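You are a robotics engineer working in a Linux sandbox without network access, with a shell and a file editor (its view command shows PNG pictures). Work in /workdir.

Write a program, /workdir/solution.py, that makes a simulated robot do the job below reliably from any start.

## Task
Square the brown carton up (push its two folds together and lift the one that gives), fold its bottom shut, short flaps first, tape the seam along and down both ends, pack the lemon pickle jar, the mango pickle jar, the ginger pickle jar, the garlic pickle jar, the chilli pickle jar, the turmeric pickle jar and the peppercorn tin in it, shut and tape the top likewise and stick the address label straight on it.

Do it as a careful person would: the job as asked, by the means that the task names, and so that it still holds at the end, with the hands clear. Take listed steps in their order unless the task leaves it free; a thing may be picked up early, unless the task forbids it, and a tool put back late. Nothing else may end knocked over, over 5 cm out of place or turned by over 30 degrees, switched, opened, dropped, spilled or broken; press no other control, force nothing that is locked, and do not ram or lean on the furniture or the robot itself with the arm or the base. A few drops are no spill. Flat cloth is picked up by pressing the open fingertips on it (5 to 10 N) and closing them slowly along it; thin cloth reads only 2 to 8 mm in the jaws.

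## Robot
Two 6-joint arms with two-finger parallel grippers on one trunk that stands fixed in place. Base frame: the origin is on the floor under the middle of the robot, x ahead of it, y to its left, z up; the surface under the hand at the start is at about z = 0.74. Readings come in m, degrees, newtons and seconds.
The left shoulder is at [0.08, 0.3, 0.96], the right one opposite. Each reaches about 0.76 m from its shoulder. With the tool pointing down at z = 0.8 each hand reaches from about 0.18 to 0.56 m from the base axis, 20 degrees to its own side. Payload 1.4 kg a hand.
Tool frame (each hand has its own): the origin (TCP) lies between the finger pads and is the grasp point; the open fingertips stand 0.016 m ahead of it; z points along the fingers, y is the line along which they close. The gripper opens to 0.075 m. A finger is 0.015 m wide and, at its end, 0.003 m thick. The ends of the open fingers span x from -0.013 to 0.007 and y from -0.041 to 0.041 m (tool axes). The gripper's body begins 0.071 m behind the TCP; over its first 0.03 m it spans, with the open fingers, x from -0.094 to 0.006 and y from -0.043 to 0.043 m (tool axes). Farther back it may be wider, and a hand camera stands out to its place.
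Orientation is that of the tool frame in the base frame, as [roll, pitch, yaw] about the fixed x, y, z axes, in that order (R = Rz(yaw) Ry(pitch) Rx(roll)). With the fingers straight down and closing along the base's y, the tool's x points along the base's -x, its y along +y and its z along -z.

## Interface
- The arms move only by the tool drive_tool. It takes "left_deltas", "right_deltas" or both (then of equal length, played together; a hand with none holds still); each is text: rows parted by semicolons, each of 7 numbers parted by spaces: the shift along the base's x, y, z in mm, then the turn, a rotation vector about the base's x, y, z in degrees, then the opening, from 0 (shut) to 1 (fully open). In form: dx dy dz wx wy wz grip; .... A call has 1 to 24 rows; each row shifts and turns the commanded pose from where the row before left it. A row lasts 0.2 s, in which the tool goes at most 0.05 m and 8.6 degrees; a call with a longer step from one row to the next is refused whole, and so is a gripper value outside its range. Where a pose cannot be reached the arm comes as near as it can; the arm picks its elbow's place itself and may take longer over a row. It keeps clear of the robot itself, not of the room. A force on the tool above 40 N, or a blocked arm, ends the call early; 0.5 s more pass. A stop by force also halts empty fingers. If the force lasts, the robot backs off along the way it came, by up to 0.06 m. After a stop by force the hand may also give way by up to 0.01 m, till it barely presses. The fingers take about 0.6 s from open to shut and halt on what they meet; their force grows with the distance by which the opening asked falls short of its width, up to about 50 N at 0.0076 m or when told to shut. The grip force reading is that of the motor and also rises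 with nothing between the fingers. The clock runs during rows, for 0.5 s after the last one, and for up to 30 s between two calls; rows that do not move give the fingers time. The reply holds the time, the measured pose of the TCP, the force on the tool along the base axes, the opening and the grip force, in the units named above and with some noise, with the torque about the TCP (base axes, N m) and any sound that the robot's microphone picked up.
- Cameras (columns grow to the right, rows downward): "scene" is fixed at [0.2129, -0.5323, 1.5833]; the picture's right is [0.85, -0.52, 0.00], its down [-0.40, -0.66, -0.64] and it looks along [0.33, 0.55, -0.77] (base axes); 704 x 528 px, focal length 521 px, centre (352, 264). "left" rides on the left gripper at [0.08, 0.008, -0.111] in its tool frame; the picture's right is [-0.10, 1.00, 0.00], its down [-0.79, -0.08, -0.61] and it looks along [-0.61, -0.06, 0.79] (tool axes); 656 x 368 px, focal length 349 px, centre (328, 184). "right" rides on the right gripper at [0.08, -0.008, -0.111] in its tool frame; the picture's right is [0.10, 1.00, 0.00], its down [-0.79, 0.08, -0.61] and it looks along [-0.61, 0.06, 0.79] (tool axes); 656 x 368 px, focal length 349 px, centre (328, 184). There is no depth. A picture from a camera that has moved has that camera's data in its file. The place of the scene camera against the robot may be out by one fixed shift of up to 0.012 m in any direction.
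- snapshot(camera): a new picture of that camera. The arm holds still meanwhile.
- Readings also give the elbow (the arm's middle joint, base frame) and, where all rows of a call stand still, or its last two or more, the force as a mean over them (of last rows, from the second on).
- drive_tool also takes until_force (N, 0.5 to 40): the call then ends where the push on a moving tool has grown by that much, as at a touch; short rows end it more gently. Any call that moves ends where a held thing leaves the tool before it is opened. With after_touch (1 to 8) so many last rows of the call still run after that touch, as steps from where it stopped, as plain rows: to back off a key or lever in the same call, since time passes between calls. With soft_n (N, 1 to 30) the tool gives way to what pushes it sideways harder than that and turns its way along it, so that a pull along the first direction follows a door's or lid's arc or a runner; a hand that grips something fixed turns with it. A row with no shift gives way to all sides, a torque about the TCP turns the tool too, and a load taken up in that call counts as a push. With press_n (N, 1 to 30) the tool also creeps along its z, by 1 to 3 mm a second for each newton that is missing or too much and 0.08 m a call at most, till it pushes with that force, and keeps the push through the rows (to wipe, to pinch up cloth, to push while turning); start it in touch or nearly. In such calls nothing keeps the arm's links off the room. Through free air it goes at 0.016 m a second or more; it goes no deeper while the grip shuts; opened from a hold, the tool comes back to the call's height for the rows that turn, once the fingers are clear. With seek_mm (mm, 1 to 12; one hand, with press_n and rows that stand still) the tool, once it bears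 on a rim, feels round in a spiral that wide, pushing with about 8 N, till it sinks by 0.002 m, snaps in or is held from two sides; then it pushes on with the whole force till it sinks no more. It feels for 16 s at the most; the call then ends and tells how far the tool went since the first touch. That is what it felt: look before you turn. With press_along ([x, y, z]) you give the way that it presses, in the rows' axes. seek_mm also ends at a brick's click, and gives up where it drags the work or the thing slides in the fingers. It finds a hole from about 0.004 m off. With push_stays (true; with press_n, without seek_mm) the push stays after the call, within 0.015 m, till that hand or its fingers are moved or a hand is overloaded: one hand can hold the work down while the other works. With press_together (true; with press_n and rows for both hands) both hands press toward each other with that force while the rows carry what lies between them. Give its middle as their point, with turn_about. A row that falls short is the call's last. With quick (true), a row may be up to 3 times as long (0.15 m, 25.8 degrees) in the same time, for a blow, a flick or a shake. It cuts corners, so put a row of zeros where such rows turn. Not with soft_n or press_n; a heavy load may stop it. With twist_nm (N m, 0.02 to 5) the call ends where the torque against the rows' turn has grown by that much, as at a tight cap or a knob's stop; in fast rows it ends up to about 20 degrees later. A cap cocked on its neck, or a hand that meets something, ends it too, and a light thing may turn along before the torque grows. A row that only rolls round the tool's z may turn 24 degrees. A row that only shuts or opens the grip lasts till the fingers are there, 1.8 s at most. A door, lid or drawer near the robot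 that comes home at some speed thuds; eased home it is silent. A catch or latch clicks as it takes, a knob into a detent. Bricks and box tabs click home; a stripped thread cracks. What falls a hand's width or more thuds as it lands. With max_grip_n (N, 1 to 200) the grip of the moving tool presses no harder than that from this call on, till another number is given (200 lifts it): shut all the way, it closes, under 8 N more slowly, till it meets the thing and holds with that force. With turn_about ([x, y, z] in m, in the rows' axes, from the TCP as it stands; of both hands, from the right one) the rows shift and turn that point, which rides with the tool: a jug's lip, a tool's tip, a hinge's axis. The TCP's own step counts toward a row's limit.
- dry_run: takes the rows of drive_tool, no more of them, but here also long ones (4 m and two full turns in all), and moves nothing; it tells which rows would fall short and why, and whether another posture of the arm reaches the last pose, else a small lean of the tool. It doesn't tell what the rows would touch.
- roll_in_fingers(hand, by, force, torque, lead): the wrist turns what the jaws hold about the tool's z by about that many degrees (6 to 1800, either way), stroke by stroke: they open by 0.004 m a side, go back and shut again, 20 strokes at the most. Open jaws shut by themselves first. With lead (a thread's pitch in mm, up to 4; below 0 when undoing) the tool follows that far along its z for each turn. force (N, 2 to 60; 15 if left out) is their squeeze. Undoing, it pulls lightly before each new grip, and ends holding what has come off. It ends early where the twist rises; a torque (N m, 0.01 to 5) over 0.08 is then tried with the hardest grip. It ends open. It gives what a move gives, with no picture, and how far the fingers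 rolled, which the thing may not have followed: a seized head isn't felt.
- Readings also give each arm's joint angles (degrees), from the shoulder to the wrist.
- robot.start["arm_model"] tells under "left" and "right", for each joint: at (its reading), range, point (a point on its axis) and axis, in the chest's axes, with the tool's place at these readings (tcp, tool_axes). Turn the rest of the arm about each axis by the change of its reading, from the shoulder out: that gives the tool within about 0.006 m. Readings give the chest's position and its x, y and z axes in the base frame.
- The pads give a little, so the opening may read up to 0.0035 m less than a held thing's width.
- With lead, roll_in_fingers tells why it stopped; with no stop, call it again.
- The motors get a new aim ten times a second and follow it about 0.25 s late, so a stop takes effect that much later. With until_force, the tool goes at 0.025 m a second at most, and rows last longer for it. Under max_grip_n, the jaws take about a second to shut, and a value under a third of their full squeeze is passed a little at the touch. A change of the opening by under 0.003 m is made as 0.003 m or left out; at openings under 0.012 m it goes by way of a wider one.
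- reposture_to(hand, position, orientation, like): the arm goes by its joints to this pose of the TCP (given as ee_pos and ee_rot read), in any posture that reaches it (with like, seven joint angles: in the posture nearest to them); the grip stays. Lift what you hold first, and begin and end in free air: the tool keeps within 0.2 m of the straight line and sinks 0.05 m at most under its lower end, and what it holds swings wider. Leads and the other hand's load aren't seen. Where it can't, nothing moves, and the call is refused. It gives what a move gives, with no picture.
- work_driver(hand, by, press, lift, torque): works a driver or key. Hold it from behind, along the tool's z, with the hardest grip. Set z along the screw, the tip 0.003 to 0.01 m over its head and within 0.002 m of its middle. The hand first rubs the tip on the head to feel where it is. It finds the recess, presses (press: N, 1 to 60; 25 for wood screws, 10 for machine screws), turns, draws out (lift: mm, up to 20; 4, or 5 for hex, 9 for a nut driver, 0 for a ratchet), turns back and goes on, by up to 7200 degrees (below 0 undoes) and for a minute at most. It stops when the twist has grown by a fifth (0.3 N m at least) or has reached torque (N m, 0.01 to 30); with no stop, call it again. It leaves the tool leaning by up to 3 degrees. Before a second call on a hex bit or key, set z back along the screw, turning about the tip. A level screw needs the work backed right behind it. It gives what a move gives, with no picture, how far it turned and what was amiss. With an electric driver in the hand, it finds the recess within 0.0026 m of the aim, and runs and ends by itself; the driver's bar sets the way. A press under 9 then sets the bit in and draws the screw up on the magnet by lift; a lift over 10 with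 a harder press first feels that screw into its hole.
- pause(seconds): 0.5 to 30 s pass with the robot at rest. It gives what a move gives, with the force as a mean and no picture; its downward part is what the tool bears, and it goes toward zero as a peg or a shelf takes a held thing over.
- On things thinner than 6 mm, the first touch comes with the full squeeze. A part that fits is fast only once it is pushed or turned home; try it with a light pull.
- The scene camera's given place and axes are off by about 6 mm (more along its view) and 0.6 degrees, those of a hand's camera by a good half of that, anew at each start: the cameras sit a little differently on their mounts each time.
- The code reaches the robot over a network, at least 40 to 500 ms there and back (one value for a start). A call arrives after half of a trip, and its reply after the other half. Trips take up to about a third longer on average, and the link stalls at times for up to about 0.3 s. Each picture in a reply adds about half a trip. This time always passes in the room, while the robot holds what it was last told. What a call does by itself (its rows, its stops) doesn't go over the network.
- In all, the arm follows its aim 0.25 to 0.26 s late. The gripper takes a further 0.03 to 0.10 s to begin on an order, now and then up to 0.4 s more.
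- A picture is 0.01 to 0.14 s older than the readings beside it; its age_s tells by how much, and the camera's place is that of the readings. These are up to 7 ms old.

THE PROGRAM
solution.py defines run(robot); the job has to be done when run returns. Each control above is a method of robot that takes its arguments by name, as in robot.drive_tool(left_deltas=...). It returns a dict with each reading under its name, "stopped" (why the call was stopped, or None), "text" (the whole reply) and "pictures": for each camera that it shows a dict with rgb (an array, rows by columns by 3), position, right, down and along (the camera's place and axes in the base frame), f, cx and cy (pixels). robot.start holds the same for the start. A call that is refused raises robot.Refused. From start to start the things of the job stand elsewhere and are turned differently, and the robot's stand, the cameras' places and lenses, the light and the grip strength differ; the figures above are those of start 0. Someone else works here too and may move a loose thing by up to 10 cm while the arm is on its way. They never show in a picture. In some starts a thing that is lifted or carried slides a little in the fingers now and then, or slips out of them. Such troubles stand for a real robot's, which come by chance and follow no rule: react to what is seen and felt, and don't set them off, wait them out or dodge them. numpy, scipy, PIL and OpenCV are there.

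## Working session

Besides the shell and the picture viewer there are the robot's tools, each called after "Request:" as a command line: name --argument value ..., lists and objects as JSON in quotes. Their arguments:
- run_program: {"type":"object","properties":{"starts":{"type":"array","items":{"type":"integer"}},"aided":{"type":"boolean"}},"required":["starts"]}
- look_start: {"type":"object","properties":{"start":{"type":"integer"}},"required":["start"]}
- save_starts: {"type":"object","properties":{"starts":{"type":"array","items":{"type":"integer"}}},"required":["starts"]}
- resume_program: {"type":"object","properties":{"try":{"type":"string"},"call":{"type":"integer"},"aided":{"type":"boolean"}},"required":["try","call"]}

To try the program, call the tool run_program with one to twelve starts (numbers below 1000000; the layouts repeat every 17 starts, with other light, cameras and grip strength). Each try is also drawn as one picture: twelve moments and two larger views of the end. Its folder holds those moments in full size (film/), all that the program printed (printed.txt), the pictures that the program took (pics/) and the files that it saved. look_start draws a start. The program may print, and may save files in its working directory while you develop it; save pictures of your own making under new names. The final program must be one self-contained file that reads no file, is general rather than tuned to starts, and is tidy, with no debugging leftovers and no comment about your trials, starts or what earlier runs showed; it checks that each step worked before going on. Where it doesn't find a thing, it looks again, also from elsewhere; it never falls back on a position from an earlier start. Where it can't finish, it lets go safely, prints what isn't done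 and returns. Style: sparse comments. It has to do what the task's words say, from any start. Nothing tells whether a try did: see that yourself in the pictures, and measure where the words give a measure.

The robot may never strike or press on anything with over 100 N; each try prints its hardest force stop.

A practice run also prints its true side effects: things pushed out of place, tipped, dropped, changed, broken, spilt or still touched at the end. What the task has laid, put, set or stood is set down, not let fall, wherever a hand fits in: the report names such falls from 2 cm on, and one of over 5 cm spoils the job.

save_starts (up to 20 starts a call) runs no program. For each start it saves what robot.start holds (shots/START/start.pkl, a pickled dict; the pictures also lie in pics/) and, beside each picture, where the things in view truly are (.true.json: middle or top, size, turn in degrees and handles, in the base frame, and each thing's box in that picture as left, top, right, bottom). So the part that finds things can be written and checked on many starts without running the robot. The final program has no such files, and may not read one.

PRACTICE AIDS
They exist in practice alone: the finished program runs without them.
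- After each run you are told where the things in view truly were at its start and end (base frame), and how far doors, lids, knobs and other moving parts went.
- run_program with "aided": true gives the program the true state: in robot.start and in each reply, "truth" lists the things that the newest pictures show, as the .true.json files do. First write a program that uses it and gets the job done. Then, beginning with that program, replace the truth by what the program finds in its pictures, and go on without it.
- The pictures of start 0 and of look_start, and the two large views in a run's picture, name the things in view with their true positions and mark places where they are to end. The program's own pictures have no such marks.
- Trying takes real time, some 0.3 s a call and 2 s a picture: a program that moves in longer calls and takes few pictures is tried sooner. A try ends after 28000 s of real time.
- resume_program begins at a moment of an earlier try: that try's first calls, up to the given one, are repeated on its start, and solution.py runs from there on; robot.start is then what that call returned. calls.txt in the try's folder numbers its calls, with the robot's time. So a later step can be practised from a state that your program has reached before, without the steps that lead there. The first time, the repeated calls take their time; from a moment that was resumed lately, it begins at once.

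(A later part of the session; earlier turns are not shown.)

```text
truly, at the start (base frame, m): brown carton middle [0.43, 0.059, 0.742], turned -88.0 degrees; lemon pickle jar middle [0.362, 0.248, 0.775], turned -55.0 degrees; brown carton inside top [0.388, 0.058, 0.824], turned -88.0 degrees; mango pickle jar middle [0.551, 0.419, 0.775], turned -158.0 degrees; ginger pickle jar middle [0.49, 0.27, 0.775], turned -89.0 degrees; garlic pickle jar middle [0.608, 0.16, 0.775], turned -86.0 degrees; chilli pickle jar middle [0.606, 0.021, 0.775], turned 163.0 degrees; turmeric pickle jar middle [0.644, 0.373, 0.775], turned 103.0 degrees; peppercorn tin middle [0.686, 0.144, 0.766], turned -139.0 degrees; address label middle [0.7, -0.26, 0.815], turned -90.0 degrees; brown carton back bottom flap middle [0.346, -0.103, 0.751], turned to 0.0 degrees (shut 90.0, open 0.0); brown carton right bottom flap middle [0.35, -0.133, 0.745], turned to -0.0 degrees (shut 90.0, open 0.0); brown carton front bottom flap middle [0.341, 0.057, 0.742], turned to -0.0 degrees (shut 90.0, open 0.0); brown carton left bottom flap middle [0.344, 0.087, 0.748], turned to 0.0 degrees (shut 90.0, open 0.0); brown carton back wall middle [0.434, -0.101, 0.751], turned to 178.0 degrees (shut 90.0, open 0.0); brown carton left wall middle [0.429, 0.089, 0.748], turned to 2.0 degrees (shut 90.0, open 0.0)
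truly, at the end (base frame, m): brown carton middle [0.393, -0.121, 0.79], turned 138.0 degrees; address label middle [0.41, -0.076, 0.84], turned -132.0 degrees; red tape gun middle [0.479, -0.328, 0.769], turned 0.0 degrees; lemon half middle [0.485, -0.535, 0.757], turned -90.0 degrees; slatted press cage middle [0.395, -0.6, 0.768], turned -90.0 degrees; lemon coaster middle [0.485, -0.535, 0.743], turned -90.0 degrees; brown carton front top flap middle [0.42, -0.09, 0.838], turned to 90.2 degrees (shut 90.0, open 0.0); brown carton left top flap middle [0.499, -0.107, 0.834], turned to 89.9 degrees (shut 90.0, open 0.0); brown carton left wall middle [0.53, -0.134, 0.79], turned to 88.9 degrees (shut 90.0, open 0.0); wooden plunger middle [0.575, -0.585, 0.765], turned -90.0 degrees; ribbed drain disc middle [0.475, -0.64, 0.746], turned -90.0 degrees; brown carton right top flap middle [0.394, -0.011, 0.834], turned to 89.9 degrees (shut 90.0, open 0.0); brown carton right wall middle [0.364, 0.016, 0.79], turned to 88.9 degrees (shut 90.0, open 0.0)
truly, parts that move: brown carton back bottom flap turns from 90 (shut) to 0 (open) degrees: 0 at the start, -17 to 90.5 on the way, 90 at the end; brown carton right bottom flap turns from 90 (shut) to 0 (open) degrees: -0 at the start, -0 to 168.5 on the way, 89.7 at the end; brown carton front bottom flap turns from 90 (shut) to 0 (open) degrees: -0 at the start, -0.2 to 90.4 on the way, 90 at the end; brown carton left bottom flap turns from 90 (shut) to 0 (open) degrees: 0 at the start, -1.3 to 166.6 on the way, 89.7 at the end; brown carton back wall turns from 90 (shut) to 0 (open) degrees: 178 at the start, 45 to 178 on the way, 91.1 at the end; brown carton left wall turns from 90 (shut) to 0 (open) degrees: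 2 at the start, 2 to 135.1 on the way, 88.9 at the end; brown carton right wall turns from 90 (shut) to 0 (open) degrees: 2 at the start, 2 to 135.1 on the way, 88.9 at the end; brown carton right top flap turns from 90 (shut) to 0 (open) degrees: -0 at the start, -5 to 101.1 on the way, 89.9 at the end
Trouble: stopped in row 7 (left hand): the held thing left the tool; the commanded pose is now the measured one
Trouble: stopped in row 3 (left hand): the force on the tool passed its limit at 40 N (the readings are from after the stop); the commanded pose is now the measured one
Trouble: stopped in row 8 (left hand): the held thing left the tool; the commanded pose is now the measured one
done to press the label down

start 14: the program ran to its end; ended at 1224 s after 734 calls; force stops 0; side effects: pc carton back top is still touched; pc carton front top is still touched; pc gun is still touched; picture: runs/104_start14/film.png
truly, at the start (base frame, m): brown carton middle [0.385, 0.06, 0.742], turned -59.0 degrees; lemon pickle jar middle [0.442, 0.264, 0.775], turned 56.0 degrees; brown carton inside top [0.349, 0.038, 0.823], turned -59.0 degrees; mango pickle jar middle [0.442, 0.372, 0.775], turned 156.0 degrees; ginger pickle jar middle [0.332, 0.242, 0.775], turned 112.0 degrees; garlic pickle jar middle [0.573, 0.392, 0.775], turned -70.0 degrees; chilli pickle jar middle [0.537, 0.306, 0.775], turned 110.0 degrees; turmeric pickle jar middle [0.302, 0.32, 0.775], turned 3.0 degrees; peppercorn tin middle [0.582, 0.077, 0.766], turned -100.0 degrees; address label middle [0.679, -0.308, 0.815], turned -76.0 degrees; brown carton left bottom flap middle [0.297, 0.041, 0.748], turned to 0.0 degrees (shut 90.0, open 0.0); brown carton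 front bottom flap middle [0.309, 0.013, 0.742], turned to 0.0 degrees (shut 90.0, open 0.0); brown carton left wall middle [0.369, 0.085, 0.748], turned to 2.0 degrees (shut 90.0, open 0.0); brown carton back bottom flap middle [0.393, -0.123, 0.751], turned to 0.0 degrees (shut 90.0, open 0.0); brown carton right bottom flap middle [0.412, -0.147, 0.745], turned to -0.0 degrees (shut 90.0, open 0.0); brown carton back wall middle [0.469, -0.077, 0.751], turned to 178.0 degrees (shut 90.0, open 0.0)
truly, at the end (base frame, m): brown carton middle [0.387, -0.117, 0.79], turned 137.0 degrees; lemon pickle jar middle [0.486, -0.098, 0.782], turned 21.0 degrees; address label middle [0.679, -0.308, 0.815], turned -76.0 degrees; brown carton right top flap middle [0.39, -0.007, 0.834], turned to 90.0 degrees (shut 90.0, open 0.0); red tape gun middle [0.582, -0.202, 0.96], turned -156.0 degrees; brown carton right wall middle [0.36, 0.02, 0.79], turned to 89.0 degrees (shut 90.0, open 0.0); brown carton front top flap middle [0.415, -0.087, 0.838], turned to 90.3 degrees (shut 90.0, open 0.0); brown carton back top flap middle [0.469, -0.025, 0.838], turned to 90.3 degrees (shut 90.0, open 0.0); brown carton back wall middle [0.496, 0.005, 0.79], turned to 91.0 degrees (shut 90.0, open 0.0); brown carton front bottom flap middle [0.415, -0.087, 0.742], turned to 90.0 degrees (shut 90.0, open 0.0); brown carton left top flap middle [0.494, -0.105, 0.834], turned to 90.0 degrees (shut 90.0, open 0.0); brown carton left wall middle [0.524, -0.132, 0.79], turned to 89.0 degrees (shut 90.0, open 0.0); label feeder middle [0.704, -0.301, 0.777], turned -76.0 degrees; carton leaflet middle [0.778, 0.024, 0.873], turned -94.0 degrees
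truly, parts that move: brown carton left bottom flap turns from 90 (shut) to 0 (open) degrees: 0 at the start, -3 to 166.2 on the way, 89.7 at the end; brown carton front bottom flap turns from 90 (shut) to 0 (open) degrees: 0 at the start, -6.3 to 90.4 on the way, 90 at the end; brown carton left wall turns from 90 (shut) to 0 (open) degrees: 2 at the start, 2 to 135 on the way, 89 at the end; brown carton back bottom flap turns from 90 (shut) to 0 (open) degrees: 0 at the start, -16 to 90.4 on the way, 90 at the end; brown carton right bottom flap turns from 90 (shut) to 0 (open) degrees: -0 at the start, -0.7 to 168.7 on the way, 89.7 at the end; brown carton back wall turns from 90 (shut) to 0 (open) degrees: 178 at the start, 45 to 178 on the way, 91 at the end; brown carton front top flap turns from 90 (shut) to 0 (open) degrees: 0 at the start, -5.5 to 90.3 on the way, 90.3 at the end; brown carton left top flap turns from 90 (shut) to 0 (open) degrees: 0 at the start, -2.6 to 100 on the way, 90 at the end
Trouble: the ginger pickle jar does not reach the floor of the carton
Trouble: the tape does not catch on the carton
Trouble: the tape does not catch on the carton
ABORTED

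start 15: the program ran to its end; ended at 1140 s after 610 calls; force stops 0; side effects: none; picture: runs/104_start15/film.png
truly, at the start (base frame, m): brown carton middle [0.438, 0.056, 0.742], turned -72.0 degrees; lemon pickle jar middle [0.324, 0.236, 0.775], turned 138.0 degrees; brown carton inside top [0.398, 0.043, 0.823], turned -72.0 degrees; mango pickle jar middle [0.394, 0.385, 0.775], turned -36.0 degrees; ginger pickle jar middle [0.479, 0.234, 0.775], turned -75.0 degrees; garlic pickle jar middle [0.505, 0.375, 0.775], turned 111.0 degrees; chilli pickle jar middle [0.409, 0.476, 0.775], turned 161.0 degrees; turmeric pickle jar middle [0.591, 0.297, 0.775], turned -91.0 degrees; peppercorn tin middle [0.649, 0.033, 0.766], turned 156.0 degrees; address label middle [0.671, -0.297, 0.815], turned -123.0 degrees; brown carton left bottom flap middle [0.348, 0.059, 0.748], turned to 0.0 degrees (shut 90.0, open 0.0); brown carton front bottom flap middle [0.353, 0.029, 0.742], turned to 0.0 degrees (shut 90.0, open 0.0); brown carton back bottom flap middle [0.403, -0.123, 0.751], turned to 0.0 degrees (shut 90.0, open 0.0); brown carton left wall middle [0.428, 0.085, 0.748], turned to 2.0 degrees (shut 90.0, open 0.0); brown carton right bottom flap middle [0.416, -0.151, 0.745], turned to -0.0 degrees (shut 90.0, open 0.0); brown carton back wall middle [0.487, -0.096, 0.751], turned to 178.0 degrees (shut 90.0, open 0.0)
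truly, at the end (base frame, m): brown carton middle [0.369, -0.102, 0.79], turned 134.0 degrees; address label middle [0.442, -0.087, 0.84], turned -132.0 degrees; red tape gun middle [0.432, -0.377, 0.769], turned 0.0 degrees; lemon half middle [0.435, -0.585, 0.757], turned -90.0 degrees; lemon coaster middle [0.435, -0.585, 0.743], turned -90.0 degrees; brown carton left top flap middle [0.475, -0.096, 0.834], turned to 89.9 degrees (shut 90.0, open 0.0); brown carton right top flap middle [0.378, 0.008, 0.834], turned to 89.9 degrees (shut 90.0, open 0.0); brown carton right wall middle [0.349, 0.037, 0.79], turned to 88.9 degrees (shut 90.0, open 0.0); brown carton front top flap middle [0.398, -0.074, 0.838], turned to 90.2 degrees (shut 90.0, open 0.0); slatted press cage middle [0.345, -0.65, 0.768], turned -90.0 degrees; brown carton left wall middle [0.504, -0.125, 0.79], turned to 88.9 degrees (shut 90.0, open 0.0); wooden plunger middle [0.525, -0.635, 0.765], turned -90.0 degrees
truly, parts that move: brown carton left bottom flap turns from 90 (shut) to 0 (open) degrees: 0 at the start, -0.5 to 165.8 on the way, 89.7 at the end; brown carton front bottom flap turns from 90 (shut) to 0 (open) degrees: 0 at the start, -3.9 to 90.4 on the way, 90 at the end; brown carton back bottom flap turns from 90 (shut) to 0 (open) degrees: 0 at the start, -15.1 to 90.4 on the way, 90 at the end; brown carton left wall turns from 90 (shut) to 0 (open) degrees: 2 at the start, 2 to 135 on the way, 88.9 at the end; brown carton right bottom flap turns from 90 (shut) to 0 (open) degrees: -0 at the start, -0 to 168.9 on the way, 89.7 at the end; brown carton back wall turns from 90 (shut) to 0 (open) degrees: 178 at the start, 45 to 178 on the way, 91.1 at the end; brown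 carton left top flap turns from 90 (shut) to 0 (open) degrees: 0 at the start, -1.7 to 98.7 on the way, 89.9 at the end; brown carton right wall turns from 90 (shut) to 0 (open) degrees: 2 at the start, 2 to 135 on the way, 88.9 at the end
done to press the label down
```

```bash
cd /workdir; for s in 2 3 4 5 6 7 9 10 11 13 14 15; do echo "-- $s $(grep '==' runs/104_start$s/notes.txt | tail -1)"; grep '!!\|thud\|lying .* merit' runs/104_start$s/notes.txt | cut -c1-170; done
```

```text
-- 2 == end: call 611 t 915
-- 3 == end: call 659 t 1026
!! #122 the carton does not stand as it should [295]
-- 4 == end: call 656 t 1196
!! #527 the tape does not catch on the carton [665, 614]
-- 5 == end: call 737 t 1264
#501 lying pepper merit 17 at [356, 540] lid 180 ERR [-141, 139] -35 tilt 0
!! #673 the controller broke the call off; the robot may have moved [699]
-- 6 == 10 tape the top: call 513 t 877
!! #539 the tape does not catch on the carton [665, 614]
!! #571 stopped in row 1 (left hand): the force on the tool passed its limit at 40 N (the readings are from after the stop); the commanded pose is now the measured one [6
!! #615 the tape does not catch on the carton [665, 614]
!! #659 the tape does not catch on the carton [665, 614]
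-- 7 == end: call 683 t 1183
!! #553 the tape does not catch on the carton [665, 614]
-- 9 == end: call 678 t 1028
-- 10 == 8 pack the goods: call 345 t 567
!! #529 the peppercorn tin does not reach the floor of the carton [504, 178]
!! #588 the peppercorn tin does not reach the floor of the carton [504, 178]
!! #619 the peppercorn tin does not reach the floor of the carton [504, 178]
!! #652 the peppercorn tin does not reach the floor of the carton [504, 178]
-- 11 == end: call 713 t 1062
#357 lying mango  merit 49 at [730, 116] lid 90 ERR [333, -254] 34 tilt 0
-- 13 == end: call 770 t 1332
!! #41 stopped in row 7 (left hand): the held thing left the tool; the commanded pose is now the measured one [246, 148, 148, 121, 21, 34]
!! #125 stopped in row 3 (left hand): the force on the tool passed its limit at 40 N (the readings are from after the stop); the commanded pose is now the measured one [2
!! #525 stopped in row 8 (left hand): the held thing left the tool; the commanded pose is now the measured one [504, 164, 158, 121, 21, 34]
-- 14 == 10 tape the top: call 615 t 1021
!! #408 the ginger pickle jar does not reach the floor of the carton [504, 178]
!! #641 the tape does not catch on the carton [665, 614]
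!! #686 the tape does not catch on the carton [665, 614]
!! #731 the tape does not catch on the carton [665, 614]
-- 15 == end: call 610 t 1138
```

```bash
cd /workdir; ls; ls dev; wc -l dev/*.py; cat solution.py; ls runs | tail -15
```

```text
build.py
dev
dev_old
dev_v2
dev_v3
dev_v4
dev_v5
dev_v6
dev_v7
dev_v8
pics
runs
shots
solution.py
start0
tmp
__pycache__
box.py
devtools.py
eyes.py
gun.py
jars.py
job.py
kin.py
layouts.py
motion.py
shape.py
sight.py
viz.py
    97 dev/box.py
   134 dev/devtools.py
   343 dev/eyes.py
    47 dev/gun.py
    47 dev/jars.py
   765 dev/job.py
   215 dev/kin.py
     7 dev/layouts.py
   156 dev/motion.py
   140 dev/shape.py
   248 dev/sight.py
    25 dev/viz.py
  2224 total
import sys; sys.path.insert(0,'/workdir/dev')
from devtools import *
def run(robot): play(robot, troubles=3)
101_start11
102_start11
103_start11
104_start10
104_start11
104_start13
104_start14
104_start15
104_start2
104_start3
104_start4
104_start5
104_start6
104_start7
104_start9
```

```bash
cd /workdir; cat dev/job.py
```

```text
from eyes import *


class Goods(Eyes):
    """Moving the jars and the tin."""

    def way_to(self, hand, name, lean, top=None, avoid=()):
        others = [other for key, other in self.jars.items() if key != name] + list(avoid)
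        return jar_grip(hand, self.jars[name] if top is None else top, lean, -0.005 if name == TIN and not lean else 0.003, others, self.furniture())

    def take(self, hand, name, lean):
        """Lifts one of the goods and returns the tool's height over its foot, or None if it has to be tried anew."""
        top, path = self.jars[name], self.way_to(hand, name, lean)[1]
        self.travel({hand: path[0]}, grip={hand: 1}, rest=1)
        seen = self.check_lid(hand, name)
        self.report('lid', name, seen, top, lean)
        if seen is None:
            self.locate(name)
            seen = self.jars[name]
        if np.linalg.norm(seen - top) < 0.018 and self.way_to(hand, name, lean)[0] > 0.3:
            return self.lift(hand, name, path, seen - top)
        self.jars[name] = seen

    def lift(self, hand, name, path, shift=0 * X):
        top = self.jars[name]
        if np.linalg.norm(self.aim[hand].p - path[0].p) > 0.02:
            self.travel({OTHER[hand]: WATCH[OTHER[hand]], hand: path[0]}, grip={hand: 1})
        bias = shift + self.settle(hand, path[1].shifted(shift), 1)
        self.go({hand: path[2].shifted(bias)}, speed=0.08)
        self.jaws(hand, 0, 30)
        height = self.pose[hand].p[2] - TABLE
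        self.undo = lambda: self.put(hand, name, path, top, height)
        del self.jars[name]
        self.go({hand: [loaded(hand, path[2].shifted(bias + up * Z), 2 * Z) for up in (0.01, 0.09)]}, speed=0.07, rest=1)
        if self.width[hand] < 0.035:
            raise Trouble('the %s is not in the jaws' % name)
        self.held[hand] = moved(Pose(r=path[2].r.T), np.array([[0, 0, -0.015, 0.027], [0, 0, 0.025 - height, 0.03]]))
        return height

    def put(self, hand, name, path, top, height):
        low = Pose(top * vec(1, 1, 0) + (TABLE + height) * Z, path[2].r)
        self.travel({hand: low.shifted(0.1 * Z)})
        bias = self.settle(hand, low.shifted(0.02 * Z), 1, 0.15)
        self.go({hand: low.shifted(bias - 0.003 * Z)}, speed=0.05, rest=1)
        self.jaws(hand, 1)
        self.jars[name], self.undo, self.held = top, None, {}
        self.go({hand: [path[1], path[0]]}, speed=0.15)

    def stand_again(self, name, frame):
        """Stands a toppled jar up or, failing a grip for that, lays it down the right way round; False if there is no room."""
        others, blocks = [top for key, top in self.jars.items() if key != name], self.furniture()
        half, radius = SIZES[name][:2]

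        def way(hand, low, least=0.55):
            path = [low.shifted(up * Z - back * low.r[:, 2]) for up, back in ((0.07, 0.04), (0.025, 0.03), (0, 0))]
            return path if roominess(hand, path, others, blocks, least) > least else None

        def goals(hand, upright):
            turns = (0, 35, -35, 70, -70, 90, -90) if upright else (90, -90, 110, -110, 75, -75)
            for top, turn in itertools.product(self.free_places(hand, name, ())[::3][:40], turns):
                x, y, toward = *top[:2], bearing(top - foot(L)) + turn
                side = Pose((x, y, TABLE + radius), tool_axes(-heading(toward), -Z))
                if upright or all(way(L, side.turned(rot(Z, slip)) @ side_grips([45])[0]) for slip in (-10, 10)):
                    yield top, level(x, y, TABLE + half, toward) if upright else side

        for least, skew, leans in itertools.product((0.55, 0.2), (0, 18, -18), ((45, 35, 55), (70, 90, 110, 125, 140))):
            for hand, grip in itertools.product((L, R), side_grips(leans)):
                path = way(hand, frame.turned(rot(Z, skew)) @ grip, least)
                for top, goal in goals(hand, leans[0] < 60) if path else ():
                    down_again = way(hand, goal @ grip, least)
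                    if down_again:
                        above = self.lift(hand, name, path) - radius - grip.p @ frame.r[2]
                        self.put(hand, name, down_again, top, down_again[2].p[2] - TABLE + above)
                        return True
        return False

    def rake(self, name, frame):
        """Rolls a toppled jar a little toward the open table under the fingertips; False if there is no room."""
        others = [top for key, top in self.jars.items() if key != name]
        crest, way = frame.p + (SIZES[name][1] - 0.003) * Z, (vec(0.43, 0.3, 0) - frame.p) * vec(1, 1, 0)
        for yaw, lean in itertools.product((0, 25, -25, 45), LEANS) if np.linalg.norm(way) > 0.08 else ():
            axes = down(bearing(crest - foot(L)) + yaw, lean)
            path = [tip_pose(crest + along * unit(way) + up * Z, axes) for along, up in ((-0.016, 0.04), (-0.016, 0), (0.025, 0), (0.025, 0.04))]
            if roominess(L, path, others, self.furniture(), opening=0.026) > 0.1:
                self.travel({L: path[0]}, grip={L: 0.35})
                bias = self.settle(L, path[0], 1)
                self.go({L: [loaded(L, pose.shifted(bias), -force * Z) for pose, force in zip(path[1:], (3, 3, 0))]}, speed=0.04)
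                return True
        return False

    def locate(self, name):
        for _ in range(10):
            frame = self.find_jar(name)
            if frame is None:
                return
            self.jars[name] = vec(*frame.p[:2], TOPS[name])
            if not self.stand_again(name, frame) and not self.rake(name, frame):
                self.make_way(name)
        raise Trouble('the %s cannot be stood up again' % name)

    def free_places(self, hand, name, avoid):
        """Where a hand may set one of the goods down, the handiest for the left hand first."""
        spots = plane(0.315, 0.63, -0.1, min(0.445, self.edge - 0.04), TOPS[name], 0.02).reshape(-1, 3)
        others = np.array([top for key, top in self.jars.items() if key != name] + list(avoid) + [self.jars[name]])
        room = np.linalg.norm((spots[:, None] - others)[..., :2], axis=2).min(1)
        blocks = self.furniture() + (self.reserved if hand == L else [])
        clear = clearance(spots[:, None] * vec(1, 1, 0) + (TABLE + 0.01) * Z, np.zeros(1), blocks) > 0.04
        reach = np.linalg.norm((spots - foot(L))[:, :2], axis=1)
        cost = 3 * np.maximum(reach - 0.46, 0) + np.maximum(0.085 - room, 0) + 0.2 * np.abs(spots[:, 1] - 0.4) - 0.2 * reach
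        good = clear & (room > 0.066) & (reach < 0.62)
        return spots[good][np.argsort(cost[good])]

    def relocate(self, name, then=None, avoid=(), hands=(L, R)):
        """Moves one of the goods to a free place, where it can `then` be taken at that lean; False if there is no way."""
        for hand, lean in itertools.product(hands, LEANS):
            if self.way_to(hand, name, lean)[0] > 0.45:
                for top in self.free_places(hand, name, avoid)[:60]:
                    merit, path = self.way_to(hand, name, lean, top)
                    if merit > 0.55 and (then is None or self.way_to(L, name, then, top)[0] > 0.6):
                        self.travel({OTHER[hand]: WATCH[OTHER[hand]]})
                        height = self.take(hand, name, lean)
                        if height:
                            self.put(hand, name, path, top, height)
                        return True
        return False

    def make_way(self, name):
        """Moves the neighbour that most hinders the left hand on its way to one of the goods."""
        top = self.jars[name]
        lane = [top + d * unit((foot(L) - top) * vec(1, 1, 0)) for d in (0.03, 0.07, 0.11, 0.15)]
        for other in sorted(set(self.jars) - {name}, key=lambda other: np.linalg.norm(self.jars[other] - lane[1])):
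            if self.given_way[name, other] < 2 and self.relocate(other, avoid=lane, hands=[L]):
                self.given_way[name, other] += 1
                return
        raise Trouble('there is no room to take the %s' % name)

    def tidy(self, *zones):
        """Moves the goods out of these blocks, and from where the carton is to be worked on."""
        self.reserved = [beyond(0.11 * Y, -Y), (level(*PACKING[:2], TABLE, PACKING[2]), vec(0.13, 0.1, 1)), *zones]
        for name in GOODS:
            if name not in self.jars and name not in self.packed:
                self.locate(name)
        for _ in range(20):
            names = [name for name, top in self.jars.items() if clearance(top[None], np.zeros(1), self.reserved) < 0.033]
            if not names:
                return
            names.sort(key=lambda name: -np.linalg.norm(self.jars[name] - foot(L)))
            if not any(self.relocate(name, hands=[hand]) for hand in (L, R) for name in names):
                self.make_way(names[-1])
        raise Trouble('the goods stay in the way')

    def fetch(self, name, lean):
        for _ in range(10):
            if self.way_to(L, name, lean)[0] > 0.45:
                height = self.take(L, name, lean)
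                if height:
                    return height
            elif not self.relocate(name, lean):
                self.make_way(name)
        raise Trouble('the %s cannot be taken' % name)

    def stow(self, name, x, y, lean, camera):
        """Lowers one of the goods into the carton well clear of the flaps, and only then moves it up to the wall."""
        height, box = self.fetch(name, lean), self.carton.frame
        low = max(FLOOR, 0.814 - height - 0.0003 * lean)

        def over(along, across, z):
            return Pose((box @ vec(along * x, across * y, 0)) * vec(1, 1, 0) + (z + height) * Z, down(bearing(box.r @ -camera), lean))

        self.travel({L: over(0.8, 0.65, 0.94)})
        self.go({L: over(0.8, 0.65, 0.85)}, speed=0.12)
        bias = self.settle(L, over(0.85, 0.82, 0.832))
        self.go({L: [over(0.85, 0.82, low + 0.012).shifted(bias), over(1, 1, low + 0.008).shifted(bias)]}, speed=0.06)
        self.go({L: over(1, 1, low - 0.002).shifted(bias)}, speed=0.04, rest=1)
        self.report('stow', name, self.pose[L].p[2] - height, x, y)
        if self.width[L] < 0.035 or self.pose[L].p[2] - height > FLOOR + 0.022:
            self.go({L: [over(0.85, 0.82, 0.832), over(0.8, 0.65, 0.85), over(0.8, 0.65, 0.94)]}, speed=0.12)
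            raise Trouble('the %s does not reach the floor of the carton' % name)
        self.jaws(L, (self.width[L] + 0.011) / 0.075)
        self.undo, self.held = None, {}
        self.packed.append(name)
        self.go({L: [over(0.95, 0.95, 0.79).shifted(bias), over(0.8, 0.65, 0.83), over(0.8, 0.65, 0.89)]}, speed=0.12)


class Folding(Goods):
    """Squaring, turning and folding the carton."""

    def pinch(self, hand):
        self.jaws(hand, 0)
        self.report('flap', self.width[hand])
        if self.width[hand] < 0.0015:
            raise Trouble('the flap is not in the jaws')

    def square(self):
        """The flat carton only gives to a push that meets the free fold right at its crease, 9 mm over the table."""
        pad = vec(-0.003, -0.0375, 0.016)

        def hands(angle, force=0.0, off=0.0, lift=0.0, weight=0.0):
            """The left fingertips stop one fold; a pad of the right hand takes the other fold round its arc."""
            base, a = self.carton.frame, math.radians(angle)
            turn, late, aside = base.r @ rot(Z, -90), np.clip((angle - 80) / 20, 0, 1), np.clip((base @ (HALF_L * X))[0] - 0.35, -0.035, 0)
            stop = base @ vec(HALF_L + 0.014, aside, lift + level_of[L])
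            fold = base @ vec(0.014 - HALF_L - off - 2 * HALF_W * math.cos(a), aside, 2 * HALF_W * math.sin(a) + lift + level_of[R])
            left = eased(L, tip_pose(stop, turn @ rot(X, -35 - 0.08 * min(angle, 80)) @ down()))
            right = eased(R, tip_pose(fold, turn @ rot(Y, -25 * late) @ rot(X, 25 - 22 * late) @ down(), pad), 8, pad)
            push = force * unit(stop - fold)
            return {L: loaded(L, left, -0.8 * push * vec(1, 1, 0) - 3 * Z * (force > 0)), R: loaded(R, right, push - weight * Z)}

        def arc(start, end, force, sides=(L, R), rest=1, **more):
            poses = [hands(angle, force, **more) for angle in np.linspace(start, end, 2 + int(abs(end - start) / 5))[1:]]
            self.go({h: [pose[h] for pose in poses] for h in sides}, speed=0.08, rest=rest)
            self.report('arc', end, np.linalg.norm(self.tip(L) - self.pose[R] @ pad), self.tip(L)[2], (self.pose[R] @ pad)[2])
            return np.linalg.norm(self.tip(L) - self.pose[R] @ pad)

        def buckle(height):
            self.go(hands(0, off=0.032, lift=0.014))
            self.go(hands(0, off=0.032, lift=-0.008), speed=0.022, rest=1)
            level_of[L], crease = self.tip(L)[2] - TABLE, min(TABLE + 0.005, (self.pose[R] @ pad)[2]) + height
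            level_of[R] = crease - TABLE - 0.001
            for _ in range(5):
                self.go(hands(0, off=0.026), speed=0.05)
                self.go(hands(0, 2), speed=0.04, rest=1)
                miss = crease - (self.pose[R] @ pad)[2]
                self.report('miss', miss, crease)
                if abs(miss) < 0.0016:
                    break
                level_of[R] += 0.7 * miss
            level_of[R] -= 0.002
            if arc(0, 0, 8) > 0.365 and min(arc(0, 8, 18), arc(8, 14, 24), arc(14, 25, 18)) > 0.345:
                if 0.328 < arc(25, 45, 12) < 0.358:
                    return True
            self.go({h: self.pose[h] for h in (L, R)}, speed=0.08)
            self.go({R: [self.pose[R].shifted(-0.01 * self.carton.frame.r[:, 0] - (self.pose[R] @ pad - TABLE - 0.025) * Z), hands(0, off=0.032, lift=0.025)[R]]}, speed=0.08)
            return False

        def drag(way):
            """Slides the flat carton away from the tape gun under the right pad."""
            steps = ((0, 0, 0.03, 0), (0, 0, 0.012, 5), (4, way, 0.012, 6), (0, way, 0.04, 0))
            self.travel({R: hands(0, off=-0.17, lift=0.05)[R]}, grip={R: 1})
            self.go({R: [hands(0, force, -0.17 - gone, lift, weight)[R] for force, gone, lift, weight in steps]}, speed=0.04)
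            self.carton = self.carton.moved(self.carton.place + way * heading(self.carton.place[2]))

        heights = [0.0085, 0.007, 0.01, 0.0085]
        for _ in range(8):
            frame, angle, level_of = self.carton.frame, self.carton.angles[0], {L: 0.0, R: 0.0}
            self.tidy((frame, vec(0.225, 0.13, 1)), (frame @ Pose((0.2, -0.035, 0)), vec(0.05, 0.04, 1)))
            balls = hand_balls(hands(angle, off=0.032)[R], 0.075)
            room = clearance(balls[:, :3], balls[:, 3], [gun_block(self.gun)])
            if room < 0.008 and angle < 12:
                drag(0.02 - room)
                continue
            before = self.carton
            self.travel(hands(angle, off=0.032, lift=0.1), grip={L: 0, R: 1}, rest=1)
            if not self.fit_carton([self.look(name) for name in (L, R, 'scene')], [before]):
                self.watch(before.folded(40))
            elif self.carton.near(before.place, 0.015, 5) and angle >= 12:
< truncated lines 257-456 >
...p), speed=0.08)
        self.go(hands(1, -0.022, 0.008, 0.03, 0), speed=0.08)
        rim = sum(self.pose[h] @ pads[h] for h in axes) / 2 + (WALL - 0.034) * goal.r[:, 0]
        self.carton = Carton(ON_END, (*rim[:2], TURNING[2]))
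        self.go({h: self.aim[h].shifted(-0.03 * self.aim[h].r[:, 2]) for h in axes})
        self.watch(self.carton)

    def set_upright(self):
        """The right hand takes the near long flap of the carton that stands on its end, and turns the opening up."""
        rim, goal = self.carton.frame, Carton(UPRIGHT, TURNING)

        def hold(skew, along):
            return tip_pose(vec(along, HALF_W - 0.002, FLAP - 0.022), tool_axes(rot(Y, -skew) @ -Z, -X))

        def turned(t, lift):
            r = rot(Z, self.carton.place[2] * (1 - t) + 108 * t) @ rot(Y, 90 * (1 - t))
            middle = (rim @ (-Z * WALL / 2)) * (1 - t) + vec(0.45, -0.03, 0) * t
            return Pose((middle - r @ Z * WALL / 2) * vec(1, 1, 0) + Z * (TABLE + HALF_L * math.cos(t * math.pi / 2) + lift), r) @ Pose(WALL * Z)

        grip = hold(42, -0.035)
        self.travel({R: (rim @ grip).shifted(0.04 * rim.r[:, 2] + 0.032 * Z)}, grip={R: 0.9})
        self.go({R: (rim @ grip).shifted(0.008 * Z)}, speed=0.08)
        self.pinch(R)
        self.guesses += [goal, goal.moved((0.45, -0.03, 108))]
        self.go({R: [turned(t, 0.014) @ grip for t in np.linspace(0, 1, 7)] + [turned(1, 0.003) @ grip]}, speed=0.1, turn=25)
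        self.jaws(R, 0.3)
        self.go({R: turned(1, 0.006) @ hold(0, -0.02)})
        self.jaws(R, 0)
        self.go({R: goal.frame.shifted(0.004 * Z) @ hold(0, -0.02)}, speed=0.08, turn=25, rest=1)
        self.jaws(R, 0.5)
        self.go({R: self.aim[R].shifted(0.05 * Z)})
        self.carton = goal
        self.watch()

    def turn_over(self):
        if self.carton.stance == BOTTOM_UP:
            self.stand_on_end()
        if self.carton.stance == ON_END:
            self.set_upright()
        if self.carton.stance != UPRIGHT:
            raise Trouble('the carton has not turned over')

    def pack(self):
        self.tidy()
        self.shift(PACKING)
        for name, slot in zip(GOODS, SLOTS):
            if name not in self.packed:
                before = self.carton
                self.stow(name, *slot)
                self.watch()
                if self.carton.near(before.place, 0.012, 5):
                    self.carton = before


def tipping(tube, goal, skew):
    """The left tool's poses that come up to the lying tube (x along its axis) and stand it on its far end."""
    hinge = vec(-WALL / 2, 0.03, HALF_W - 0.002)
    flat = Pose(hinge - 0.058 * X, tool_axes(heading(-skew), heading(90 - skew)))
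    bent, grip = flat.turned(rot(Y, 22), hinge), flat.turned(rot(Y, 22))
    path = [tube @ grip.shifted(vec(-0.046, -0.05, 0.024)), tube @ grip.shifted(0.003 * Z)]
    for t in np.linspace(0, 1, 10):
        a = math.radians(90 * t)
        height = TABLE + (FLAP + WALL / 2) * math.sin(a) + HALF_W * math.cos(a) + (0.012 if t else 0)
        yaw = bearing(tube.r[:, 0]) * (1 - t) + (bearing(goal.r[:, 0]) - 90) * t
        carton = Pose(tube.toward(goal, t).p * vec(1, 1, 0) + height * Z, rot(Z, yaw) @ rot(Y, 90 * t))
        path.append(carton @ bent)
    return path + [carton.shifted(-0.014 * Z) @ pose for pose in (bent, flat)]


def ease_of(hand, poses, blocks=()):
    """How well a hand gets through these poses: 1 or more is with room to spare, 0 just not."""
    balls = np.vstack([hand_balls(pose, 0.05) for pose in poses])
    return min(min(ik(hand, pose)[1] for pose in poses) / 8, clearance(balls[:, :3], balls[:, 3], [TRUNK, *blocks]) / 0.02)


class Job(Folding):
    """Taping and labelling, and getting out of trouble."""

    undo = gun_home = None

    def take_gun(self, grip):
        for _ in range(3):
            before = self.gun
            self.travel({R: (before @ grip).shifted(0.075 * Z)}, grip={R: 1}, rest=1)
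            self.find_gun([self.look(R), self.look('scene')], before)
            if np.linalg.norm(self.gun.p - before.p) < 0.02 and angle_between(self.gun.r, before.r) < 10:
                bias = self.settle(R, (self.gun @ grip).shifted(0.04 * Z), 1) * vec(1, 1, 0)
                self.go({R: (self.gun @ grip).shifted(bias)}, speed=0.1, rest=2)
                self.jaws(R, 0)
                self.report('handle', self.width[R])
                if not 0.017 < self.width[R] < 0.027:
                    raise Trouble('the handle of the tape gun is not in the jaws')
                return
        raise Trouble('the tape gun does not stay in its place')

    def lay_gun(self, gun, grip):
        self.undo = None
        self.go({R: (gun @ grip).shifted(0.03 * Z)}, speed=0.12)
        self.go({R: (gun @ grip).shifted(0.005 * Z)}, speed=0.05, rest=2)
        self.jaws(R, 0.7)
        self.gun, self.held = gun, {}
        self.go({R: (gun @ grip).shifted(0.08 * Z)})

    def move_gun(self, goal):
        for _ in range(3):
            self.take_gun(TURN_GRIP)
            self.gun_home = self.gun_home or self.gun
            self.go({R: (self.gun @ TURN_GRIP).shifted(0.03 * Z)}, speed=0.12)
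            self.lay_gun(goal, TURN_GRIP)
            self.find_gun([self.look(R), self.look('scene')], goal)
            if np.linalg.norm(self.gun.p - goal.p) < 0.025 and angle_between(self.gun.r, goal.r) < 12:
                return
        raise Trouble('the tape gun does not come to lie right')

    def ready_gun(self):
        """Turns the gun on the table till the wrist can take it the way it is held for taping."""
        if not self.gun:
            self.find_gun([self.look('scene')])
        if ik(R, self.gun @ TAPE_GRIP)[1] < 6:
            home = (self.gun_home or self.gun).p
            point = home + vec(0.03, np.clip(-0.47 - home[1], -0.08, -0.04), 0)
            self.move_gun(level(*point, bearing(point - foot(R)) + 80))

    def return_gun(self):
        self.move_gun(self.gun_home)

    def hold_seam(self):
        """The left hand's open fingertips press both long flaps down near their near end."""
        hold = tip_pose(self.carton.frame @ vec(0.075, 0, 0.002), down(self.carton.place[2] + 180, 30))
        self.travel({L: hold.shifted(0.08 * Z)}, grip={L: 1})
        hold = hold.shifted((self.aim[L].p - self.pose[L].p) * vec(1, 1, 0))
        self.go({L: [hold.shifted(0.035 * Z), loaded(L, hold.shifted(0.015 * Z), -8 * Z), loaded(L, hold, -18 * Z)]}, speed=0.05, rest=2)
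        self.go({L: self.aim[L]}, grip={L: 0.6}, rest=2)
        self.report('hold', self.tip(L))
        if self.tip(L)[2] > self.carton.frame.p[2] + 0.018:
            raise Trouble('the long flaps do not go down')

    def roll_tape(self):
        """Rolls up the far end wall, along the seam and down the near one, finding each edge by how the roller gives."""
        box, seam, bias = self.carton.frame, self.carton.place[2], np.zeros(3)

        def roll(x, z, tilt, push=(0, 0, 0), free=(0, 0.4, 0), speed=0.05):
            self.go({R: gun_command(gun_at(box @ (vec(x, 0, z) + bias), seam, tilt), box.r @ vec(*push))}, speed=speed, turn=25)
            at = box.inv() @ (self.pose[R] @ HOLD.inv() @ ROLLER)
            bias[:] = np.clip(bias + free * (vec(x, 0, z) - at), -0.02, 0.02)
            self.report('roll', x, z, at)
            return at

        at = roll(-0.17, -0.04, 3, speed=0.1)
        for x in np.arange(-0.16, -0.08, 0.01):
            last, at = at, roll(x, -0.05, 3, free=(0, 0.4, 0.4))
            if x - at[0] > 0.012 and at[0] - last[0] < 0.004:
                break
        wall = roll(at[0], -0.035, 3, (5, 0, 0), (0, 0.4, 0.3))[0]
        for z in np.arange(-0.015, 0.04, 0.008):
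            at = roll(wall, z, 3, (4 if z < 0 else 3, 0, 0), (0, 0.4, 0.3))
            if 'rip' not in self.heard:
                roll(wall - 0.03, z, 3)
                raise Trouble('the tape does not catch on the carton')
            if at[0] > wall + 0.016:
                break
        else:
            at = roll(wall + 0.03, 0.03, 3)
        bias[2] = 0
        top = roll(max(at[0], wall + 0.028), 0.01, 0, (0, 0, -4))[2] - 0.004
        roll(-0.05, top, -10, (0, 0, -5))
        self.report('view')
        side = tip_pose(box @ vec(0.07, -0.058, 0.004), hand_axes(seam + 137, 72, 5))
        self.go({L: self.pose[L].shifted(0.03 * Z)}, speed=0.15)
        self.go({L: side.shifted(0.03 * Z)}, grip={L: 0})
        self.go({L: loaded(L, side, -18 * Z)}, speed=0.08)
        for x, tilt in ((-0.01, -22), (0.03, -34), (0.065, -44), (0.09, -52)):
            at = roll(x, top, tilt, (0, 0, -5))
        top = at[2]
        for x in max(at[0], 0.085) + np.arange(0.008, 0.085, 0.008):
            at = roll(x, top, -55, (2, 0, -5))
            if at[2] < top - 0.008:
                break
        for k in range(5):
            at = roll(at[0] + 0.004 * k + 0.002, top - 0.028, -57, (0, 0, -1))
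            if at[2] < top - 0.02:
                break
        wall = roll(at[0] - 0.012, top - 0.026, -58, (-5, 0, 0))[0]
        roll(wall, top - 0.026, -58, (-6, 0, 0))
        roll(wall, top - 0.068, -58, (-6, 0, -2))
        roll(wall, top - 0.068, -34, (-5, 0, 0))
        roll(wall + 0.028, top - 0.063, -35)
        self.go({L: self.pose[L].shifted(vec(0, 0.08, 0.05))})
        roll(wall + 0.028, 0.06, -25, speed=0.1)
        roll(0, 0.08, -25, speed=0.15)

    def tape(self):
        self.ready_gun()
        self.take_gun(TAPE_GRIP)
        rest, self.gun, self.held[R] = self.gun, None, moved(HOLD.inv(), GUN_BALLS)

        def put_back(grip=TAPE_GRIP):
            self.travel({R: (rest @ grip).shifted(0.16 * Z)})
            self.lay_gun(rest, grip)

        self.undo = put_back
        self.go({R: (rest @ TAPE_GRIP).shifted(0.16 * Z)}, speed=0.1)
        self.travel({R: gun_command(gun_at(self.carton.frame @ vec(-0.18, 0, -0.01), self.carton.place[2], 3))}, rest=1)
        seat = self.seat_of_gun()
        if np.linalg.norm(seat.p - TAPE_GRIP.p) > 0.013:
            self.undo = lambda: put_back(seat)
            raise Trouble('the tape gun has slid in the jaws')
        self.hold_seam()
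        self.heard = ''
        self.roll_tape()
        self.carton = self.carton.folded(90, 90, 90, 90)
        self.guesses.append(self.carton)
        put_back()
        self.watch()
        if 'snap' not in self.heard or min(self.carton.angles[2:]) < 75:
            raise Trouble('the tape does not hold the seam')

    def stick_label(self):
        def axes(toward, dip):
            return hand_axes(toward, 90 - dip, -90)

        box, seam = self.carton.frame, self.carton.place[2]
        self.travel({R: viewing(R, self.label.p + vec(-0.24, 0, 0.22), self.label.p + 0.04 * Y, Y)}, grip={R: 0}, rest=1)
        self.find_label([self.look(R), self.look('scene')])
        way = self.label.r[:, 0]
        grip = tip_pose(self.label @ (-0.039 * X), axes(bearing(way), 28))
        self.travel({R: grip.shifted(-0.05 * way + 0.02 * Z)}, grip={R: 0.5})
        grip = grip.shifted(self.settle(R, grip.shifted(-0.04 * way)))
        self.go({R: grip}, speed=0.05, rest=1)
        self.jaws(R, 0)
        self.go({R: grip.shifted(-0.13 * way + 0.045 * Z)}, speed=0.05)
        self.go({R: self.aim[R].shifted(0.06 * Z)})
        self.report('label up')
        self.held[R] = np.array([[0, y, z, 0.04] for y in (-0.01, 0.01) for z in (0.04, 0.09)])

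        def over(x, z):
            return tip_pose(box @ vec(x, 0.034, z), axes(seam + 180, 20))

        self.travel({R: over(0.05, 0.09)})
        bias = self.settle(R, over(0.038, 0.075))
        self.go({R: [over(x, z).shifted(bias) for x, z in ((0.038, 0.055), (0.046, 0.04), (0.052, 0.025), (0.056, 0.008))]}, speed=0.04)
        self.go({R: over(0.056, 0.014).shifted(bias)}, grip={R: 0.2}, speed=0.03, rest=3)
        self.held = {}
        self.go({R: [over(0.125, 0.014).shifted(bias), over(0.125, 0.08)]}, speed=0.05)
        self.report('label down')
        self.stuck = self.label_on_carton()
        if self.stuck is None:
            raise Trouble('the label is not on the carton')

    def press_label(self):
        """Dabs the label all over with both open fingertips; a stroke would drag the carton."""
        def dab(x, y, z, force=0.0):
            return loaded(R, eased(R, tip_pose(self.stuck @ vec(x, y, z), down(self.carton.place[2] - 90, 15))), -force * Z)

        self.travel({R: dab(0, 0, 0.04)}, grip={R: 1})
        for grip, shifts in ((1, (-0.01, 0.01)), (0.25, (0,))):
            dabs = [dab(x, y, z, force) for x in shifts for y in (0, 0.028, -0.028) for z, force in ((0.016, 0), (0, 6), (0, 6), (0.016, 0))]
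            self.go({R: dabs + [dab(0, 0, 0.04)]}, grip={R: grip}, speed=0.07)
        label = self.label_on_carton()
        if label is None or abs(wrap(bearing(label.r[:, 0]) - self.carton.place[2], 180)) > 10:
            raise Trouble('the label does not lie straight on the carton')

    def recover(self):
        """Sets down what is held, lets go and draws both hands clear."""
        self.go({h: self.pose[h] for h in (L, R)}, rest=2)
        held = [h for h in (L, R) if self.undo and self.width[h] > 0.015 and not self.grip[h]]
        self.go({h: self.aim[h] for h in (L, R)}, grip={h: np.clip(self.width[h] / 0.075 + 0.15, 0.4, 1) for h in (L, R) if h not in held})
        self.go({h: self.aim[h].shifted(max(0.0, min(0.08, 1.05 - self.aim[h].p[2])) * Z - 0.03 * self.aim[h].r[:, 2]) for h in (L, R)}, speed=0.1)
        for h in (L, R):
            self.place(h, self.aim[h])
        if held:
            self.undo()
        self.undo, self.held = None, {}
        if self.guesses:
            self.watch()

    def survives(self, action):
        try:
            action(self)
            return True
        except (Trouble, self.robot.Refused) as trouble:
            print('Trouble:', trouble)
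            return False

    def attempt(self, step):
        for _ in range(5):
            if self.survives(step):
                return True
            self.survives(Job.recover)
        return False

    def let_go(self):
        self.survives(lambda job: job.travel(WATCH))


STEPS = [('look the table over', Job.survey), ('square the carton up', Job.square), ('stand it bottom up', Job.stand_up),
         ('lay the tape gun ready', Job.ready_gun), ('fold the short bottom flaps', Job.fold_short), ('fold the long bottom flaps', Job.fold_long),
         ('tape the bottom', Job.tape), ('turn the carton over', Job.turn_over), ('pack the goods', Job.pack), ('fold the top', Job.fold_top),
         ('tape the top', Job.tape), ('put the tape gun back', Job.return_gun), ('stick the label on', Job.stick_label),
         ('press the label down', Job.press_label)]


def run(robot):
    job = Job(robot)
    for k, (_, step) in enumerate(STEPS):
        if not job.attempt(step):
            job.let_go()
            print('Not done: %s.' % ', '.join(what for what, _ in STEPS[k:]))
            return
    print('Done: the carton is packed, taped and labelled.')
```

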